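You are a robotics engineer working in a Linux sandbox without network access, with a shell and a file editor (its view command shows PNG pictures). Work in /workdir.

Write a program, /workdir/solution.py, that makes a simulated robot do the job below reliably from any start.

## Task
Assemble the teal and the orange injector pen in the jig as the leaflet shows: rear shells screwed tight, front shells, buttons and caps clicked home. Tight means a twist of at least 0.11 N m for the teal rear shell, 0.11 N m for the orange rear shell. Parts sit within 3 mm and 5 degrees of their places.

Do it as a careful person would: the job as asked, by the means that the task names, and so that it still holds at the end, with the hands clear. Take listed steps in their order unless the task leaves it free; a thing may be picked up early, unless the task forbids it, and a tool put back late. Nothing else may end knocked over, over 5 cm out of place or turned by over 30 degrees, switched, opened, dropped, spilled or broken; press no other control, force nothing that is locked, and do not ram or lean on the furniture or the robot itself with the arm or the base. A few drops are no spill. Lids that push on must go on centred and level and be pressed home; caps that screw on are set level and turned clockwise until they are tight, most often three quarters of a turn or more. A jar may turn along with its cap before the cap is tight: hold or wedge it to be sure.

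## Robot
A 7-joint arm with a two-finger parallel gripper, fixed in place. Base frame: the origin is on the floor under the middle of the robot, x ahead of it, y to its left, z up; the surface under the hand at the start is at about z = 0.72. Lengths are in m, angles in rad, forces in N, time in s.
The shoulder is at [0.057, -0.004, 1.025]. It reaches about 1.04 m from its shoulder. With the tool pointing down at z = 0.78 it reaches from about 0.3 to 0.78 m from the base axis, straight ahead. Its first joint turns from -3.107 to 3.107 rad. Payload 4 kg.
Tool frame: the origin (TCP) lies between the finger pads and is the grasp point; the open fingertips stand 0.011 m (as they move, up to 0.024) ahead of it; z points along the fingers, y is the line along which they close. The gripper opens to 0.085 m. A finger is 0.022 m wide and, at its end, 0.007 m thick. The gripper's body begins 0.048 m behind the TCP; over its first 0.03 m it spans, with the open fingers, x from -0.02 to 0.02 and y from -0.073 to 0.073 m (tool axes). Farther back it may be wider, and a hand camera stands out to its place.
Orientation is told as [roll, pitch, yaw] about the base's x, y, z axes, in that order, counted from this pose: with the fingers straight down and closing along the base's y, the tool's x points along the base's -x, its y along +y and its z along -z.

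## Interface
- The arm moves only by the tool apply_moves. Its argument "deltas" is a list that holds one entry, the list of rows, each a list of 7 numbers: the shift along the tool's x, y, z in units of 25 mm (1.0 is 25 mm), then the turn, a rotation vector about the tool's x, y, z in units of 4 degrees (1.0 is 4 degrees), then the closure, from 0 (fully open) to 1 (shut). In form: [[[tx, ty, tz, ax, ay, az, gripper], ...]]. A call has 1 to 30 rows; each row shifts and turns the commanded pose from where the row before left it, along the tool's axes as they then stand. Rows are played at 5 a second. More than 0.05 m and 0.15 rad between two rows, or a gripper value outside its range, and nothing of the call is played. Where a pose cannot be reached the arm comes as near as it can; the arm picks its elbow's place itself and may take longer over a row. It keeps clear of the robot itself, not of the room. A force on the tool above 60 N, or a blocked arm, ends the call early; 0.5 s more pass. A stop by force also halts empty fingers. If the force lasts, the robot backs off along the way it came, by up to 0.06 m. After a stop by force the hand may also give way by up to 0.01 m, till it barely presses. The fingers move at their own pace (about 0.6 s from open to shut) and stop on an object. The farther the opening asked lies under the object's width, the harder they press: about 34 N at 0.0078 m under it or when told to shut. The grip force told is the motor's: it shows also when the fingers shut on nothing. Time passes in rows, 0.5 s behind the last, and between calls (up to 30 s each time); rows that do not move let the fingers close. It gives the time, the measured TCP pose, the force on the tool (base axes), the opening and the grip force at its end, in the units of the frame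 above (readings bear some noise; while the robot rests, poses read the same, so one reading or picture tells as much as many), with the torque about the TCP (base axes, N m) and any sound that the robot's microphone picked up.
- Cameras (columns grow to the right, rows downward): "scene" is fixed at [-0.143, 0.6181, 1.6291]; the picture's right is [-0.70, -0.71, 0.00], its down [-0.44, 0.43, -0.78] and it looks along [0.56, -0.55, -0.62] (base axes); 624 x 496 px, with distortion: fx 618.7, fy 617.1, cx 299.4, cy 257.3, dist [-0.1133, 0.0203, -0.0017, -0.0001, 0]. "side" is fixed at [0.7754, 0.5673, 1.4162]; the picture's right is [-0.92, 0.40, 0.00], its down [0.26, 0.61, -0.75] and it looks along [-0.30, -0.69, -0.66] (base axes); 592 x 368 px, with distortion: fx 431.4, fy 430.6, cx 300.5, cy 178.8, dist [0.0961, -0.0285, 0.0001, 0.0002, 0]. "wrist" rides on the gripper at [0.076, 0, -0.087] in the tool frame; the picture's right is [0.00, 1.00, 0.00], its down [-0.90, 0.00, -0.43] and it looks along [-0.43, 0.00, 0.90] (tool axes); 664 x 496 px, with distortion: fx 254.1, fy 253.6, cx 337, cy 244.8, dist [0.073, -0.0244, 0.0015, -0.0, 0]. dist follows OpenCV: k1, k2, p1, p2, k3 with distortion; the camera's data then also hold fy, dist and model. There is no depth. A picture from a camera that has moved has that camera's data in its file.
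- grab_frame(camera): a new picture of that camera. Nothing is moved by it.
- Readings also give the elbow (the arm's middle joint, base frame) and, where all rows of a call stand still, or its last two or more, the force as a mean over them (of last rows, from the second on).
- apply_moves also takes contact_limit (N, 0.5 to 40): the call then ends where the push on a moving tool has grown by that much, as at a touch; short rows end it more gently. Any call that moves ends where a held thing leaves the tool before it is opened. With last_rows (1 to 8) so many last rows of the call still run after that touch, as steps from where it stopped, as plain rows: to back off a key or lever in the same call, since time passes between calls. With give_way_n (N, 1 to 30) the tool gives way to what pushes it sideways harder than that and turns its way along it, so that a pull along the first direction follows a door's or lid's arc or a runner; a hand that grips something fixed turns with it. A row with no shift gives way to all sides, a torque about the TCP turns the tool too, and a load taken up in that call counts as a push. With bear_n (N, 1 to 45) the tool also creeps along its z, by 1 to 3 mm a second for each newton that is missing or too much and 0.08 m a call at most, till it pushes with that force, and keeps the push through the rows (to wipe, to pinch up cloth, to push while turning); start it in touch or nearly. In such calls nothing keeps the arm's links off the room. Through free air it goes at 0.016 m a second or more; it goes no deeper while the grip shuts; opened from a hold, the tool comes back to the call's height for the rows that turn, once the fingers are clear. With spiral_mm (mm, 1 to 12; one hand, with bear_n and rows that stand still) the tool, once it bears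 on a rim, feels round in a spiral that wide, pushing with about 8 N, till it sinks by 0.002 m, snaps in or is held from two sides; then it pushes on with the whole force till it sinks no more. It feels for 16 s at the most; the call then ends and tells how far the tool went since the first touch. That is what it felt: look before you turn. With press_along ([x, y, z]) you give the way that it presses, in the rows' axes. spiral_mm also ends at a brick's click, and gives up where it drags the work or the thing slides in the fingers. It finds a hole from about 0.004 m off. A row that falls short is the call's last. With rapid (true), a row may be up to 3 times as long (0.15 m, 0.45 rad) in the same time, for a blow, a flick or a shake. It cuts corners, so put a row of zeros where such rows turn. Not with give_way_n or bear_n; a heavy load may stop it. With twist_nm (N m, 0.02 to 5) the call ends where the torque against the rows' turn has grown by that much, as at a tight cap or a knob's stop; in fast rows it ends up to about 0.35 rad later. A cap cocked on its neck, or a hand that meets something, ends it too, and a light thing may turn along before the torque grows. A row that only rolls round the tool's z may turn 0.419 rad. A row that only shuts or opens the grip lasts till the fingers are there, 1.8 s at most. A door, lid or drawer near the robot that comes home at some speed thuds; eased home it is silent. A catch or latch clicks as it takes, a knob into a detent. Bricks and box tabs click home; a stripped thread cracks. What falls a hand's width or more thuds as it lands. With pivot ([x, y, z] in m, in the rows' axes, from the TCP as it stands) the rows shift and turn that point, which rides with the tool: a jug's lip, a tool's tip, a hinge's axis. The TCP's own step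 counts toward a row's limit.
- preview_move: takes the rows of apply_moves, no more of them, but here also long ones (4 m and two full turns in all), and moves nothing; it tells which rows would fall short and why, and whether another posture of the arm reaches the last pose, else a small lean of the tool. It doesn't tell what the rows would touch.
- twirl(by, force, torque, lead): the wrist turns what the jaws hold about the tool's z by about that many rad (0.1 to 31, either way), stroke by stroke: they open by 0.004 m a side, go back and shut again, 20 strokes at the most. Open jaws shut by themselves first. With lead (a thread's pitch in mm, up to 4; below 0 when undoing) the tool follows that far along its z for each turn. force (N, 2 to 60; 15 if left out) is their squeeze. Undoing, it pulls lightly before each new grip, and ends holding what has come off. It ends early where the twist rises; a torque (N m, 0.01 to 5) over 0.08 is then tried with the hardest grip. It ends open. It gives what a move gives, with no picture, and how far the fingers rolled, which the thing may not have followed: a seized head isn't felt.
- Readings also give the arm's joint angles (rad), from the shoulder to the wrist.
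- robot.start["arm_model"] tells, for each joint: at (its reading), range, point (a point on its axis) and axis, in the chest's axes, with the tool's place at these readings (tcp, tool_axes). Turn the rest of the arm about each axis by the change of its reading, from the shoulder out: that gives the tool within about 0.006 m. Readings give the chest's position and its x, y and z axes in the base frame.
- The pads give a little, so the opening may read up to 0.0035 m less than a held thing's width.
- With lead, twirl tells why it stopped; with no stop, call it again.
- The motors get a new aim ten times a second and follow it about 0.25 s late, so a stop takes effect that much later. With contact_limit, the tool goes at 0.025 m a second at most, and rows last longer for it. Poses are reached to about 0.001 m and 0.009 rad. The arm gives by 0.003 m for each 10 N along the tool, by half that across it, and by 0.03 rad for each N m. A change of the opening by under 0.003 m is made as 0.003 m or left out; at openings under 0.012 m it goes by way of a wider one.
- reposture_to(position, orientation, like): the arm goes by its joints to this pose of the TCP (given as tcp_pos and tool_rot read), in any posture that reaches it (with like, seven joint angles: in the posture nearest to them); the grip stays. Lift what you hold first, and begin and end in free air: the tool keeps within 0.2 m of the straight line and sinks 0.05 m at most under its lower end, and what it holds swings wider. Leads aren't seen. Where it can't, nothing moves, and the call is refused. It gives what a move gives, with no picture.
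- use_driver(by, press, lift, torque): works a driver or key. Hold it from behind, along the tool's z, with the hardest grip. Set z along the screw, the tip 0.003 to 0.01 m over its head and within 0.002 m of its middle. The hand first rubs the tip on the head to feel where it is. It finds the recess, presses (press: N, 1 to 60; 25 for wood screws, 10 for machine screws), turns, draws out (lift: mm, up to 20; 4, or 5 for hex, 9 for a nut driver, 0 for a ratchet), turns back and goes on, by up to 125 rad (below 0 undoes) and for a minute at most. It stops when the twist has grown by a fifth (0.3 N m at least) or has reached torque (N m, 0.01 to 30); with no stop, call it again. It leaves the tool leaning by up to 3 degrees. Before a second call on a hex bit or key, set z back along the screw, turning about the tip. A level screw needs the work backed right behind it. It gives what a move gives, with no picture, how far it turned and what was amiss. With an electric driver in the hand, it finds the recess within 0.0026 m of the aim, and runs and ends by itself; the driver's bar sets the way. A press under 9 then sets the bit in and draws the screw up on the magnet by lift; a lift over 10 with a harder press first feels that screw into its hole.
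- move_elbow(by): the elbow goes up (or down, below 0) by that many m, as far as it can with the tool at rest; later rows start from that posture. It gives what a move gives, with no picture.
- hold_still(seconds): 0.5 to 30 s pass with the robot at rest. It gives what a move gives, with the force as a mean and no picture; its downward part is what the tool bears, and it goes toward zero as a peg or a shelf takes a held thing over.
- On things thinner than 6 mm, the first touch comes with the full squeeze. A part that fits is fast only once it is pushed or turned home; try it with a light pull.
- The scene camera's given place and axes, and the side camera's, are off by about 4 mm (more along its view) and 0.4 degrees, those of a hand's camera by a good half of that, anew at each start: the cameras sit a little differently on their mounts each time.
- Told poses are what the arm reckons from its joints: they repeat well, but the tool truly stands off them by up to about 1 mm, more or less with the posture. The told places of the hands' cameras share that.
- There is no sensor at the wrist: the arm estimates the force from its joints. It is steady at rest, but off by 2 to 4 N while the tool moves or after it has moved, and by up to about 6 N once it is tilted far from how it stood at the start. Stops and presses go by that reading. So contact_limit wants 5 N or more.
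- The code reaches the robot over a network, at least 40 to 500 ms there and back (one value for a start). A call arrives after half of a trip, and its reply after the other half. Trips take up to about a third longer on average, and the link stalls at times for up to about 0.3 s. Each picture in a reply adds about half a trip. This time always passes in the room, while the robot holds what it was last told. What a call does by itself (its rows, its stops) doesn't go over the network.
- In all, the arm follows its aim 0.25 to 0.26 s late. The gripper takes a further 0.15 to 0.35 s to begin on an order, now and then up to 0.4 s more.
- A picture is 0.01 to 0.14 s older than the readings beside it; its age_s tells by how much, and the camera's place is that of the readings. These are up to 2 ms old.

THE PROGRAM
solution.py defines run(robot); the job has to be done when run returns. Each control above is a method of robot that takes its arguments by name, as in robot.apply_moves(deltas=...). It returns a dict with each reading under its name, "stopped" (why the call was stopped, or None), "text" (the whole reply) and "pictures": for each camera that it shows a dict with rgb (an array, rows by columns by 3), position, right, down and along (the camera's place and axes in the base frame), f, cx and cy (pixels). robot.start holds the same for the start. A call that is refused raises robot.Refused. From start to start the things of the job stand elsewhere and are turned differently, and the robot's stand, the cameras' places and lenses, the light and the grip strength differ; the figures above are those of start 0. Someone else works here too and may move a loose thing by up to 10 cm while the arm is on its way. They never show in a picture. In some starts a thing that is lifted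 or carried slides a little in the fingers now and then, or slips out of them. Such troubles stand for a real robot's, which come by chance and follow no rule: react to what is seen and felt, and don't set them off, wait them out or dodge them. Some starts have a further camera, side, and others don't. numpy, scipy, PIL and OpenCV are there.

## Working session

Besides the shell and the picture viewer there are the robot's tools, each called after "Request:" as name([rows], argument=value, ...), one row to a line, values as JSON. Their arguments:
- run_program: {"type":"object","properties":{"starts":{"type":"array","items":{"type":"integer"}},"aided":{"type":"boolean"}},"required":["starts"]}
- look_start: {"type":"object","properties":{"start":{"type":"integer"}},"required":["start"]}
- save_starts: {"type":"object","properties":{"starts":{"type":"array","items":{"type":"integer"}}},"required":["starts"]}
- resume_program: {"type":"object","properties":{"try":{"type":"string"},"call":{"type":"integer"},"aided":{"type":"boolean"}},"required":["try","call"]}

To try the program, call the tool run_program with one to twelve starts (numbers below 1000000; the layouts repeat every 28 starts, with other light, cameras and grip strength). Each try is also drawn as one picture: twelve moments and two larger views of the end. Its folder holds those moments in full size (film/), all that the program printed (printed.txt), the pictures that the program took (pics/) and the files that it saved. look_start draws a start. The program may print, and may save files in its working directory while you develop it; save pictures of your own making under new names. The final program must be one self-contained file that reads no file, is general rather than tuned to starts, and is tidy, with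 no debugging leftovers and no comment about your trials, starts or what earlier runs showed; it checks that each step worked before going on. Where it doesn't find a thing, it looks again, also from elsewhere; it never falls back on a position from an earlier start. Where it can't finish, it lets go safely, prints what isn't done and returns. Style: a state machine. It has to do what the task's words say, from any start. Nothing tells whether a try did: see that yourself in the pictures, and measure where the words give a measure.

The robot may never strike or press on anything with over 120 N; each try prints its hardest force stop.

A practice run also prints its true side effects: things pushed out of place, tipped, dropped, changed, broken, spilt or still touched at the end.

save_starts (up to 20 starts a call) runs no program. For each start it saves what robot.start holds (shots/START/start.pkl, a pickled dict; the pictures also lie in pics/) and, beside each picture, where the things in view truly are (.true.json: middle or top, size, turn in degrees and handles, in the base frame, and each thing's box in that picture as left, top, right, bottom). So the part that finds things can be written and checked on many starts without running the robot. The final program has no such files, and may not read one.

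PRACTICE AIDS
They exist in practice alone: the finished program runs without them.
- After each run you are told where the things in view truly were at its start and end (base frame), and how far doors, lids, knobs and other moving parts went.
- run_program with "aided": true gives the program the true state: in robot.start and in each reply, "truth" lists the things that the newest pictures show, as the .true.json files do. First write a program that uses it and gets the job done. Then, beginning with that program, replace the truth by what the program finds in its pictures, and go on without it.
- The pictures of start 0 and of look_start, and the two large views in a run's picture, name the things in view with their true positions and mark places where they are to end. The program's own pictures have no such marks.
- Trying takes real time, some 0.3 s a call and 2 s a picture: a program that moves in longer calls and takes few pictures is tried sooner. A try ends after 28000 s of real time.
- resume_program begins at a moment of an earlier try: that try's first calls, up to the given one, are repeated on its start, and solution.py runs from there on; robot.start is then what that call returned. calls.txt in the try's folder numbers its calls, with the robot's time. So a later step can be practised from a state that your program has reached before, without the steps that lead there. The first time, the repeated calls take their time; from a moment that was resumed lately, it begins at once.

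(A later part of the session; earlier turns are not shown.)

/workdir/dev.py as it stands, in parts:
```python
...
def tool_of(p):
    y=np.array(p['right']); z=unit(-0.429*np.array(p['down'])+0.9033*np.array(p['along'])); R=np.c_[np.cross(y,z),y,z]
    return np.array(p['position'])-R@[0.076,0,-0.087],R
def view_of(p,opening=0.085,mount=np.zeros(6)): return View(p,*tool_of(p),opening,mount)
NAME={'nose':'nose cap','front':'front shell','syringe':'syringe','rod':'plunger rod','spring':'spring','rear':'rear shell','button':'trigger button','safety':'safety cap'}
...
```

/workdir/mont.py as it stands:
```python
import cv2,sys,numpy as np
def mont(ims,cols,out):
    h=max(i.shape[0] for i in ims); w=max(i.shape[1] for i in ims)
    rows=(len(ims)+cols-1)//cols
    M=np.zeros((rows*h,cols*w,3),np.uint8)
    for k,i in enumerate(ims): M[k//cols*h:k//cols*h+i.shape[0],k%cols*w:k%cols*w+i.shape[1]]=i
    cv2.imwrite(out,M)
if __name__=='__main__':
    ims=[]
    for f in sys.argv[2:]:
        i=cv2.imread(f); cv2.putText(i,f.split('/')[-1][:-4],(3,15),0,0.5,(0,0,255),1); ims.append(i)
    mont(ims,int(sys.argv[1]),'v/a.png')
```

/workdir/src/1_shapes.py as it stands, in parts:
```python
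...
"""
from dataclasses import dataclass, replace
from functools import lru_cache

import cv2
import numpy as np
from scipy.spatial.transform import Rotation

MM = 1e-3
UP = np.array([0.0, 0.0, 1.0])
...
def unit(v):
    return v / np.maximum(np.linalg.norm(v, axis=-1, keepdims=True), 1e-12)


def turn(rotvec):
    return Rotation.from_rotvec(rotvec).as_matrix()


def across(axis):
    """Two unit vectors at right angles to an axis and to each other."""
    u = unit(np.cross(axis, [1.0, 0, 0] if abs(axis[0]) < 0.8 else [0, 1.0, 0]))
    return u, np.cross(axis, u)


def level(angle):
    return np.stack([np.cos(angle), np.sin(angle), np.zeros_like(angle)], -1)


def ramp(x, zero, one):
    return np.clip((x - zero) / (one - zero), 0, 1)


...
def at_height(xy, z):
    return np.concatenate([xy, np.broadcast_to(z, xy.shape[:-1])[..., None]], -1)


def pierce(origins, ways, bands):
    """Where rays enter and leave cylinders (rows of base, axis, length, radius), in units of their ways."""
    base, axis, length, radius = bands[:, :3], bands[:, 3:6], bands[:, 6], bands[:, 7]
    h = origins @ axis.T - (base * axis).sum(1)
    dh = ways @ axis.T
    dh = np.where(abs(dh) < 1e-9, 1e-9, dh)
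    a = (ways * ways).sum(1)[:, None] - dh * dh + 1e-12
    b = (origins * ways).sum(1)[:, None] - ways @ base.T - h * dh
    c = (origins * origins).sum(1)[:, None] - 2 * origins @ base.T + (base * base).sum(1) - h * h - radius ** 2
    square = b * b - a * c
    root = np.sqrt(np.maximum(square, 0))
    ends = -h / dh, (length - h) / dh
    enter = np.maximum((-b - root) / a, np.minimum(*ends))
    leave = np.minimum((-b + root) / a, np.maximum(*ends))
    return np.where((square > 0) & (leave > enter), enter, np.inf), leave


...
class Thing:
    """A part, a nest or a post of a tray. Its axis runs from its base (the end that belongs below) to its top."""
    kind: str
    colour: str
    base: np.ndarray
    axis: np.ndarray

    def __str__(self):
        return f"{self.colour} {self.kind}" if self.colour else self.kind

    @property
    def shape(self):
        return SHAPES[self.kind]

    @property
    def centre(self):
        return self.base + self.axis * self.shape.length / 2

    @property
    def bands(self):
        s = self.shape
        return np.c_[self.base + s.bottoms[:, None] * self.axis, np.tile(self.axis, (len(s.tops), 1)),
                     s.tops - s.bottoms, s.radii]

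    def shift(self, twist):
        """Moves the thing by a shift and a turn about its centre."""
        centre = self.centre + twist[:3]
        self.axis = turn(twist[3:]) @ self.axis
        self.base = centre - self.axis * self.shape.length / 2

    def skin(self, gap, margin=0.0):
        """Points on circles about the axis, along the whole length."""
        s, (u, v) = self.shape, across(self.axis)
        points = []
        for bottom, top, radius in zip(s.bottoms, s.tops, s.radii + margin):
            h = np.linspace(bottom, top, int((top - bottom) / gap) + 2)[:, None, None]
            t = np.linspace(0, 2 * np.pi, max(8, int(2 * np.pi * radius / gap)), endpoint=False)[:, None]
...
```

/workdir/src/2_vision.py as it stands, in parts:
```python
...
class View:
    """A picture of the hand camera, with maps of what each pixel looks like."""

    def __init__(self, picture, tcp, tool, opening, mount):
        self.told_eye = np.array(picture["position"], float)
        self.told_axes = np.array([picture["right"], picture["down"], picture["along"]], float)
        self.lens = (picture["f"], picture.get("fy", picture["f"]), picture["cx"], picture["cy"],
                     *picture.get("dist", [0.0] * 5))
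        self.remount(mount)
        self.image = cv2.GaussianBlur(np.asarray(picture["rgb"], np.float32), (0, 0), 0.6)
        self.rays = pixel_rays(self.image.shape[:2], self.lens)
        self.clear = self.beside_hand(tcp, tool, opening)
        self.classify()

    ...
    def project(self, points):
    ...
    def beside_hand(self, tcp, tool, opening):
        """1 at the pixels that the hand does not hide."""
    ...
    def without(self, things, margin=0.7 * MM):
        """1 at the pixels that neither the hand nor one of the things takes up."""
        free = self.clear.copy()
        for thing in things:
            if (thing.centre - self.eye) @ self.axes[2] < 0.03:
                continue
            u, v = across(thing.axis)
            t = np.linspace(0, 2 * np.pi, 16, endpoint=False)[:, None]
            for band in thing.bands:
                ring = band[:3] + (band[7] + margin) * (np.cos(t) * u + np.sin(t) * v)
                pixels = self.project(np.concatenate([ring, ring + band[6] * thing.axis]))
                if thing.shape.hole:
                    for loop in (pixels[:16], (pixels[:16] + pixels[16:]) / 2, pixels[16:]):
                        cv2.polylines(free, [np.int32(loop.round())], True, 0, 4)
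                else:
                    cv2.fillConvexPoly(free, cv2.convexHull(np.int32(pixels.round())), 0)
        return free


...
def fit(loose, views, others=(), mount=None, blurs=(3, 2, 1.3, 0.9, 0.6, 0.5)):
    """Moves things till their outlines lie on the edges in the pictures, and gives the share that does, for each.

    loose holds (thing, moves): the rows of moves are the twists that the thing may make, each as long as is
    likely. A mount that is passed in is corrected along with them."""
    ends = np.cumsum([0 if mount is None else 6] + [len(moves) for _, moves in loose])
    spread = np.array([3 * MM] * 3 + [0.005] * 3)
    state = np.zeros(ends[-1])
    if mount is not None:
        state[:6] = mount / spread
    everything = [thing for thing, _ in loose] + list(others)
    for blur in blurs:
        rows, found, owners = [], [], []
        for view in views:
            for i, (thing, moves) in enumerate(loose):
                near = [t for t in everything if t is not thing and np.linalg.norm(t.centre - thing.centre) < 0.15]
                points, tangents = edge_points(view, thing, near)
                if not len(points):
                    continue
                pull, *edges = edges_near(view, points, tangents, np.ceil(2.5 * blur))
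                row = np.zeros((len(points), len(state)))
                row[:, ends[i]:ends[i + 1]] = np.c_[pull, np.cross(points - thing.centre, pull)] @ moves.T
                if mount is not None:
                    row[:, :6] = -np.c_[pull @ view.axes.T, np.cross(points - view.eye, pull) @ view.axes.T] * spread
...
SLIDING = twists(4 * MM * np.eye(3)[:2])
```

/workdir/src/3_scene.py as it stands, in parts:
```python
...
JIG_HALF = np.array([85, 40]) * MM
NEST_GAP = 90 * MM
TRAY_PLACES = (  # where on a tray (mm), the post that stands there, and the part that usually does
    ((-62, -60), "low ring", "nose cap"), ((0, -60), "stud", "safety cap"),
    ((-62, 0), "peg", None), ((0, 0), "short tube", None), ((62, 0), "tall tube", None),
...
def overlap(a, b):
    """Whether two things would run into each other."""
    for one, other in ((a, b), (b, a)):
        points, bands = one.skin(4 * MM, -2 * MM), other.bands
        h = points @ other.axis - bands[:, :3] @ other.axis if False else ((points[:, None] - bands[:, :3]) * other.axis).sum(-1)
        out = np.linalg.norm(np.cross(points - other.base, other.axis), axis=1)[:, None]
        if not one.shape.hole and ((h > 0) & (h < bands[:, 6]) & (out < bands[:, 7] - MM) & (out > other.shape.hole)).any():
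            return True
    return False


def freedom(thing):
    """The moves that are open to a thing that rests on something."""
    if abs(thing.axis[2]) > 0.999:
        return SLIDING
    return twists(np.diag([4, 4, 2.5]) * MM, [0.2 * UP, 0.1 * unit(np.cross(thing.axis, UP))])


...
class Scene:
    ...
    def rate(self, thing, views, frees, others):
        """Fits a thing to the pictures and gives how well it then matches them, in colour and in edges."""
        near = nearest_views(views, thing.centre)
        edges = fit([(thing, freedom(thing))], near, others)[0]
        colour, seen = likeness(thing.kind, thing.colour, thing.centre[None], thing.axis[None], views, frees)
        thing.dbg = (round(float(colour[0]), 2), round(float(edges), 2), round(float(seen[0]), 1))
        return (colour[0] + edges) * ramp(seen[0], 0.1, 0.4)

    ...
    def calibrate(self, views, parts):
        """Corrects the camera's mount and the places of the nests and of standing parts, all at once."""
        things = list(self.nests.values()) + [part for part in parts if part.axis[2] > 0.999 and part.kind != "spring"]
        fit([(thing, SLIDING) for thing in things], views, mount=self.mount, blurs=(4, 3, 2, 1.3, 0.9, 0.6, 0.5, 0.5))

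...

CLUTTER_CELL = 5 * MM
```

```bash
cd /workdir && cp -r src src_v0 && python3 - <<'EOF'
import re
p='src/1_shapes.py'; s=open(p).read()
s=s.replace("from dataclasses import dataclass, replace\nfrom functools import lru_cache\n","from dataclasses import dataclass\nfrom functools import lru_cache\nfrom itertools import product\n")
s=s.replace('''def pierce(origins''','''def frame(axes, origin):
    """Poses as 4 by 4 matrices."""
    pose = np.zeros(np.broadcast_shapes(np.shape(axes)[:-2], np.shape(origin)[:-1]) + (4, 4))
    pose[..., :3, :3], pose[..., :3, 3], pose[..., 3, 3] = axes, origin, 1
    return pose


def raised(pose, rise):
    return frame(pose[..., :3, :3], pose[..., :3, 3] + np.multiply.outer(rise, UP))


def placed(pose, points):
    """Where points that ride with a pose, or with each of many, come to lie."""
    return points @ pose[..., :3, :3].swapaxes(-1, -2) + pose[..., None, :3, 3]


def pierce(origins''')
s=s.replace('''    def shift(self, twist):
''','''    @property
    def pose(self):
        """A frame at the base with z along the axis, and y level."""
        y = unit(np.cross(self.axis, self.base if abs(self.axis[2]) > 0.9 else UP))
        return frame(np.c_[np.cross(y, self.axis), y, self.axis], self.base)

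    def moved(self, pose):
        return Thing(self.kind, self.colour, placed(pose, self.base[None])[0], pose[:3, :3] @ self.axis)

    def hulls(self, margin=0.0):
        """For each band, points on its lower and on its upper rim."""
        u, v = across(self.axis)
        t = np.linspace(0, 2 * np.pi, 16, endpoint=False)[:, None]
        for band in self.bands:
            ring = band[:3] + (band[7] + margin) * (np.cos(t) * u + np.sin(t) * v)
            yield np.concatenate([ring, ring + band[6] * self.axis])

    def shift(self, twist):
''')
open(p,'w').write(s)

p='src/2_vision.py'; s=open(p).read()
s=s.replace("def __init__(self, picture, tcp, tool, opening, mount):","def __init__(self, picture, pose, opening, mount):")
s=s.replace("self.clear = self.beside_hand(tcp, tool, opening)","self.clear = self.beside_hand(pose[:3, 3], pose[:3, :3], opening)")
s=s.replace('''            u, v = across(thing.axis)
            t = np.linspace(0, 2 * np.pi, 16, endpoint=False)[:, None]
            for band in thing.bands:
                ring = band[:3] + (band[7] + margin) * (np.cos(t) * u + np.sin(t) * v)
                pixels = self.project(np.concatenate([ring, ring + band[6] * thing.axis]))
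''','''            for pixels in map(self.project, thing.hulls(margin)):
''')
s=s.replace('''    loose holds (thing, moves): the rows of moves are the twists that the thing may make, each as long as is
    likely. A mount that is passed in is corrected along with them."""''','''    loose holds (things, moves): the rows of moves are the twists that these things may make together, each as
    long as is likely. A mount that is passed in is corrected along with them."""''')
s=s.replace('''    everything = [thing for thing, _ in loose] + list(others)
''','''    members = [(i, thing, moves) for i, (things, moves) in enumerate(loose) for thing in things]
    everything = [thing for _, thing, _ in members] + list(others)
''')
s=s.replace('''            for i, (thing, moves) in enumerate(loose):
                near =''','''            for i, thing, moves in members:
                near =''')
s=s.replace('''        for i, (thing, moves) in enumerate(loose):
            thing.shift''','''        for i, thing, moves in members:
            thing.shift''')
open(p,'w').write(s)

p='src/3_scene.py'; s=open(p).read()
s=s.replace("fit([(thing, freedom(thing))], near","fit([([thing], freedom(thing))], near").replace("fit([(thing, SLIDING) for","fit([([thing], SLIDING) for")
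s=s.replace("h = points @ other.axis - bands[:, :3] @ other.axis if False else ((points[:, None] - bands[:, :3]) * other.axis).sum(-1)","h = (points[:, None] - bands[:, :3]) @ other.axis")
s=s.replace("\n\nCLUTTER_CELL = 5 * MM\n","").replace("NEST_GAP = 90 * MM\n","NEST_GAP = 90 * MM\nCLUTTER_CELL = 5 * MM\n")
open(p,'w').write(s)
p='dev.py'; s=open(p).read()
s=s.replace("return View(p,*tool_of(p),opening,mount)","return View(p,frame(*tool_of(p)[::-1]),opening,mount)")
open(p,'w').write(s)
EOF
cat > src/4_arm.py <<'EOF'


# ---------------------------------------------------------------- the arm

SHOULDER = np.array([0.06, 0.0, 1.025])
UPPER_ARM, FOREARM, HAND = 0.4208, 0.3143, 0.3095
REACH = 0.722                               # from the shoulder to the wrist, with the elbow still a little bent
STROKE = 85 * MM
GIVE = 0.7 * MM                             # how far the arm yields to each newton from below
TOLD_ZERO = np.diag([-1.0, 1.0, -1.0])      # the tool's axes when roll, pitch and yaw read 0
CAMERA_AHEAD = np.diag([1.0, -1.0, -1.0])


class Setback(Exception):
    """A step did not go as it should."""


def pose_of(stances):
    """The tool's poses for stances: (distance, bearing, height, lean outward, lean to the left, heading).

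    A stance is told from the robot's axis. At heading 0 the camera is on the far side of the hand."""
    distance, bearing, height, out, left, heading = np.moveaxis(np.array(stances, float), -1, 0)
    axes = (turn(np.multiply.outer(bearing, UP)) @ turn(np.stack([left, -out, 0 * out], -1))
            @ turn(np.multiply.outer(heading, UP)) @ CAMERA_AHEAD)
    return frame(axes, at_height(distance[..., None] * level(bearing)[..., :2], height))


def stance_of(poses):
    x, y, z = poses[:, :3, 3].T
    bearing = np.arctan2(y, x)
    axes = turn(-bearing[:, None] * UP) @ poses[:, :3, :3] @ CAMERA_AHEAD
    lean = unit(np.cross(UP, axes[:, :, 2])) * np.arccos(axes[:, 2, 2:].clip(-1, 1))
    twist = turn(-lean) @ axes
    return np.c_[np.hypot(x, y), bearing, z, -lean[:, 1], lean[:, 0], np.arctan2(twist[:, 1, 0], twist[:, 0, 0])]


def wrist_of(poses):
    return poses[:, :3, 3] - HAND * poses[:, :3, 2] - SHOULDER


def strain(poses):
    """How awkward each pose is for the arm; infinite where the arm cannot take it."""
    stance, wrist = stance_of(poses), wrist_of(poses)
    lean, heading, span = np.hypot(stance[:, 3], stance[:, 4]), stance[:, 5], np.linalg.norm(wrist, axis=1)
    way = unit(wrist)
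    along = ((UPPER_ARM ** 2 - FOREARM ** 2 + span ** 2) / (2 * span)).clip(-UPPER_ARM, UPPER_ARM)[:, None]
    forearm = unit(wrist - along * way - np.sqrt(UPPER_ARM ** 2 - along ** 2) * unit(UP - way * way[:, 2:]))
    bend = np.arccos((forearm * poses[:, :3, 2]).sum(1).clip(-1, 1))
    downward = (np.cross(forearm, poses[:, :3, 2]) * unit(np.cross(UP, way))).sum(1)
    possible = (span > 0.29) & (span < REACH) & (lean < 1.1) & (bend < 1.9) & (abs(heading) < 2.7)
    cost = 1.5 * lean + 2 * lean ** 2 + 0.15 * heading ** 2 + ramp(span, 0.68, REACH) + 6 * ramp(downward, 0.3, -0.3)
    return np.where(possible, cost, np.inf)


def paced(poses, shift=45 * MM, spin=0.13):
    """Poses along the way through the given ones, a row apart, that start and end gently."""
    turns = Rotation.from_matrix(poses[:, :3, :3])
    steps = np.maximum(np.linalg.norm(np.diff(poses[:, :3, 3], axis=0), axis=1) / shift,
                       (turns[:-1].inv() * turns[1:]).magnitude() / spin)
    marks = np.r_[0, np.cumsum(steps + 1e-9)]
    sizes = np.ones(int(marks[-1] + 2))
    sizes[[0, -1]] = 0.5
    at = (np.cumsum(sizes) / sizes.sum() * marks[-1]).clip(0, marks[-1])
    return list(frame(Slerp(marks, turns)(at).as_matrix(), np.array([np.interp(at, marks, x) for x in poses[:, :3, 3].T]).T))


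class Arm:
    """Turns poses into rows, and keeps the newest readings."""

    def __init__(self, robot):
        self.robot = robot
        self.heard = ""
        self.read(robot.start)
        self.aim, self.aim_opening = self.pose, STROKE

    def read(self, reply):
        self.pose = frame(Rotation.from_euler("xyz", reply["tool_rot"]).as_matrix() @ TOLD_ZERO, reply["tcp_pos"])
        self.opening, self.stopped = reply["width"], reply["stopped"]
        self.force, self.joints = np.array(reply["contact_force"]), reply["joint angles"]
        self.heard += str(reply.get("heard", ""))

    def play(self, poses, **options):
        """Goes through the poses, one in each row; False if a call was stopped."""
        rows, closure = [], float(np.clip(1 - self.aim_opening / STROKE, 0, 1))
        for pose in poses:
            step, self.aim = np.linalg.inv(self.aim) @ pose, pose
            spin = Rotation.from_matrix(step[:3, :3]).as_rotvec(degrees=True)
            rows.append(np.r_[step[:3, 3] / (25 * MM), spin / 4, closure].tolist())
        for first in range(0, len(rows), 30):
            self.read(self.robot.apply_moves(deltas=[rows[first:first + 30]], **options))
            if self.stopped:
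                self.aim = self.pose
                return False
        return True

    def go(self, *legs):
        """Moves through free air along legs of poses, and comes to rest at the end of the last."""
        poses = [self.aim]
        for leg in legs:
            poses += paced(np.concatenate([poses[-1][None], np.reshape(leg, (-1, 4, 4))]))
        if not self.play(poses[1:] + poses[-1:]):
            raise Setback(f"the arm was stopped ({self.stopped})")
        self.settle()

    def settle(self):
        """Draws the reckoned aim toward the measured pose, so that the two cannot drift apart."""
        miss = self.pose[:3, 3] - self.aim[:3, 3]
        spin = Rotation.from_matrix(self.pose[:3, :3] @ self.aim[:3, :3].T).as_rotvec()
        share = 0.3 if np.linalg.norm(miss) < 2 * MM and np.linalg.norm(spin) < 0.015 else 1.0
        self.aim = frame(turn(share * spin) @ self.aim[:3, :3], self.aim[:3, 3] + share * miss)

    def feel(self, pose, limit):
        """Moves straight toward a pose; True if it met a force of the limit on the way."""
        return not self.play(paced(np.array([self.aim, pose])), contact_limit=limit)

    def grip(self, opening):
        self.aim_opening = opening
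        self.play([self.aim])

    def unfold(self, stance):
        """Goes by the joints to a stance, with the elbow up."""
        pose = pose_of(stance)
        angles = Rotation.from_matrix(pose[:3, :3] @ TOLD_ZERO).as_euler("xyz")
        self.read(self.robot.reposture_to(position=pose[:3, 3].tolist(), orientation=angles.tolist(),
                                          like=[float(stance[1]), 0.4, 0.0, 1.4, 0.0, 1.3, float(stance[5])]))
        self.aim = self.pose

    def look(self, mount):
        return View(self.robot.grab_frame(camera="wrist")["pictures"]["wrist"], self.pose, self.opening, mount)
EOF
sed -i 's/from scipy.spatial.transform import Rotation/from scipy.spatial.transform import Rotation, Slerp/' src/1_shapes.py
cat > kin.py <<'EOF'

def run(robot):
    arm = Arm(robot)
    def show(tag):
        d = np.linalg.inv(want) @ arm.pose
        print(tag, 'err', (d[:3, 3] * 1e3).round(1), Rotation.from_matrix(d[:3, :3]).as_rotvec(degrees=True).round(1), 'j', arm.joints, 'F', arm.force, 'strain', strain(want[None]).round(1), 'span', np.linalg.norm(wrist_of(want[None])).round(3), (arm.stopped or '')[:150])
    az = stance_of(arm.pose[None])[0, 1]
    arm.unfold((0.5, az, 1.03, 0, 0, 0))
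    rng = np.random.default_rng(int(abs(az) * 1e4))
    n = 0
    while n < 26:
        lean = rng.choice([0, 0, 0.35, 0.7, 0.87, 1.05]); d = rng.uniform(0, 6.28)
        st = np.array([rng.uniform(0.38, 0.72), rng.uniform(-0.5, 0.5), 0.95, lean * np.cos(d), lean * np.sin(d), rng.uniform(-2.7, 2.7)])
        if lean > 0.5: st[2] = 0.97; st[0] = min(st[0], 0.66)
        want = pose_of(st)
        if not np.isfinite(strain(want[None])[0]): continue
        n += 1
        a = stance_of(arm.aim[None])[0]
        try: arm.go(pose_of(a + np.linspace(0, 1, 40)[1:, None] * (st - a)))
        except Setback as e: pass
        show(str(st.round(2)))
        if n % 6 == 0:
            r = robot.move_elbow(by=0.3); arm.read(r); show('   elbow %s' % r['time'])
    print('\n' * 3000)
EOF
cat src/[1-4]*.py kin.py > solution.py; python3 -c "
from dev import *
st=np.array([[0.5,0.3,0.9,0.3,-0.2,1.0],[0.5,-0.3,0.9,0,0,-2.0]]); print(stance_of(pose_of(st)), pose_of(st[0]).round(2), strain(pose_of(st)), len(paced(pose_of(st))))"
```

```text
[[ 0.5  0.3  0.9  0.3 -0.2  1. ]
 [ 0.5 -0.3  0.9 -0.   0.  -2. ]] [[ 0.27  0.9   0.34  0.48]
 [ 0.96 -0.25 -0.1   0.15]
 [-0.01  0.35 -0.94  0.9 ]
 [ 0.    0.    0.    1.  ]] [0.95083269 0.6       ] 22
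```

Request:
run_program(starts=[1,2,3])

```text
start 1: the program ran to its end; ended at 121 s after 31 calls; force stops 0; side effects: none; picture: runs/015_start1/film.png
truly, at the start (base frame, m): teal nose cap middle [0.526, 0.055, 0.748], turned -78.0 degrees; teal labelled syringe middle [0.494, 0.261, 0.761], turned 20.0 degrees; plunger rod middle [0.746, 0.136, 0.749], turned -75.0 degrees; drive spring middle [0.76, 0.284, 0.737], turned -81.0 degrees; orange nose cap middle [0.591, -0.184, 0.748], turned -106.0 degrees; orange labelled syringe middle [0.597, -0.104, 0.773], turned -4.0 degrees; plunger rod middle [0.647, -0.035, 0.761], turned 128.0 degrees; drive spring middle [0.488, -0.307, 0.737], turned -149.0 degrees; teal front shell middle [0.562, 0.185, 0.767], turned -78.0 degrees; teal rear shell middle [0.623, 0.198, 0.774], turned -78.0 degrees; teal trigger button middle [0.501, 0.172, 0.74], turned -78.0 degrees; teal safety cap middle [0.587, 0.068, 0.743], turned -78.0 degrees; orange front shell middle [0.618, -0.317, 0.767], turned -106.0 degrees; orange rear shell middle [0.677, -0.334, 0.774], turned -106.0 degrees; orange trigger button middle [0.558, -0.3, 0.74], turned -106.0 degrees; orange safety cap middle [0.65, -0.201, 0.743], turned -106.0 degrees
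truly, at the end (base frame, m): teal nose cap middle [0.526, 0.055, 0.748], turned -78.0 degrees; teal labelled syringe middle [0.494, 0.261, 0.761], turned 20.0 degrees; plunger rod middle [0.746, 0.136, 0.749], turned -75.0 degrees; drive spring middle [0.76, 0.284, 0.737], turned -81.0 degrees; orange nose cap middle [0.591, -0.184, 0.748], turned -106.0 degrees; orange labelled syringe middle [0.597, -0.104, 0.773], turned -4.0 degrees; plunger rod middle [0.647, -0.035, 0.761], turned 128.0 degrees; drive spring middle [0.488, -0.307, 0.737], turned -149.0 degrees; teal front shell middle [0.562, 0.185, 0.767], turned -78.0 degrees; teal rear shell middle [0.623, 0.198, 0.774], turned -78.0 degrees; teal trigger button middle [0.501, 0.172, 0.74], turned -78.0 degrees; teal safety cap middle [0.587, 0.068, 0.743], turned -78.0 degrees; orange front shell middle [0.618, -0.317, 0.767], turned -106.0 degrees; orange rear shell middle [0.677, -0.334, 0.774], turned -106.0 degrees; orange trigger button middle [0.558, -0.3, 0.74], turned -106.0 degrees; orange safety cap middle [0.65, -0.201, 0.743], turned -106.0 degrees

start 2: the program ran to its end; ended at 134 s after 35 calls; force stops 0; side effects: none; picture: runs/015_start2/film.png
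truly, at the start (base frame, m): teal nose cap middle [0.506, 0.18, 0.748], turned -89.0 degrees; teal labelled syringe middle [0.724, 0.14, 0.761], turned 161.0 degrees; plunger rod middle [0.579, 0.407, 0.749], turned -108.0 degrees; drive spring middle [0.614, 0.216, 0.749], turned 135.0 degrees; orange nose cap middle [0.556, -0.129, 0.748], turned -93.0 degrees; orange labelled syringe middle [0.528, 0.02, 0.761], turned -115.0 degrees; plunger rod middle [0.796, -0.145, 0.749], turned -135.0 degrees; drive spring middle [0.548, 0.08, 0.737], turned 81.0 degrees; teal front shell middle [0.566, 0.3, 0.767], turned -89.0 degrees; teal rear shell middle [0.628, 0.301, 0.774], turned -89.0 degrees; teal trigger button middle [0.504, 0.3, 0.74], turned -89.0 degrees; teal safety cap middle [0.568, 0.18, 0.743], turned -89.0 degrees; orange front shell middle [0.611, -0.253, 0.767], turned -93.0 degrees; orange rear shell middle [0.673, -0.256, 0.774], turned -93.0 degrees; orange trigger button middle [0.549, -0.249, 0.74], turned -93.0 degrees; orange safety cap middle [0.618, -0.133, 0.743], turned -93.0 degrees
truly, at the end (base frame, m): teal nose cap middle [0.506, 0.18, 0.748], turned -89.0 degrees; teal labelled syringe middle [0.724, 0.14, 0.761], turned 161.0 degrees; plunger rod middle [0.579, 0.407, 0.749], turned -108.0 degrees; drive spring middle [0.614, 0.216, 0.749], turned 135.0 degrees; orange nose cap middle [0.556, -0.129, 0.748], turned -93.0 degrees; orange labelled syringe middle [0.528, 0.02, 0.761], turned -115.0 degrees; plunger rod middle [0.796, -0.145, 0.749], turned -135.0 degrees; drive spring middle [0.548, 0.08, 0.737], turned 81.0 degrees; teal front shell middle [0.566, 0.3, 0.767], turned -89.0 degrees; teal rear shell middle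 [0.628, 0.301, 0.774], turned -89.0 degrees; teal trigger button middle [0.504, 0.3, 0.74], turned -89.0 degrees; teal safety cap middle [0.568, 0.18, 0.743], turned -89.0 degrees; orange front shell middle [0.611, -0.253, 0.767], turned -93.0 degrees; orange rear shell middle [0.673, -0.256, 0.774], turned -93.0 degrees; orange trigger button middle [0.549, -0.249, 0.74], turned -93.0 degrees; orange safety cap middle [0.618, -0.133, 0.743], turned -93.0 degrees

start 3: the program ran to its end; ended at 143 s after 37 calls; force stops 0; side effects: none; picture: runs/015_start3/film.png
truly, at the start (base frame, m): teal nose cap middle [0.648, 0.21, 0.748], turned -99.0 degrees; teal labelled syringe middle [0.58, 0.105, 0.761], turned 26.0 degrees; plunger rod middle [0.578, 0.058, 0.749], turned -20.0 degrees; drive spring middle [0.568, 0.365, 0.737], turned -5.0 degrees; orange nose cap middle [0.652, -0.098, 0.748], turned -95.0 degrees; orange labelled syringe middle [0.799, -0.119, 0.773], turned 173.0 degrees; plunger rod middle [0.707, -0.283, 0.749], turned -115.0 degrees; drive spring middle [0.67, 0.087, 0.749], turned -102.0 degrees; teal front shell middle [0.727, 0.319, 0.767], turned -99.0 degrees; teal rear shell middle [0.788, 0.31, 0.774], turned -99.0 degrees; teal trigger button middle [0.665, 0.328, 0.74], turned -99.0 degrees; teal safety cap middle [0.709, 0.2, 0.743], turned -99.0 degrees; orange front shell middle [0.704, -0.223, 0.767], turned -95.0 degrees; orange rear shell middle [0.765, -0.228, 0.774], turned -95.0 degrees; orange trigger button middle [0.642, -0.218, 0.74], turned -95.0 degrees; orange safety cap middle [0.714, -0.103, 0.743], turned -95.0 degrees
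truly, at the end (base frame, m): teal nose cap middle [0.648, 0.21, 0.748], turned -99.0 degrees; teal labelled syringe middle [0.58, 0.105, 0.761], turned 26.0 degrees; plunger rod middle [0.578, 0.058, 0.749], turned -20.0 degrees; drive spring middle [0.568, 0.365, 0.737], turned -5.0 degrees; orange nose cap middle [0.652, -0.098, 0.748], turned -95.0 degrees; orange labelled syringe middle [0.799, -0.119, 0.773], turned 173.0 degrees; plunger rod middle [0.707, -0.283, 0.749], turned -115.0 degrees; drive spring middle [0.67, 0.087, 0.749], turned -102.0 degrees; teal front shell middle [0.727, 0.319, 0.767], turned -99.0 degrees; teal rear shell middle [0.788, 0.31, 0.774], turned -99.0 degrees; teal trigger button middle [0.665, 0.328, 0.74], turned -99.0 degrees; teal safety cap middle [0.709, 0.2, 0.743], turned -99.0 degrees; orange front shell middle [0.704, -0.223, 0.767], turned -95.0 degrees; orange rear shell middle [0.765, -0.228, 0.774], turned -95.0 degrees; orange trigger button middle [0.642, -0.218, 0.74], turned -95.0 degrees; orange safety cap middle [0.714, -0.103, 0.743], turned -95.0 degrees
```

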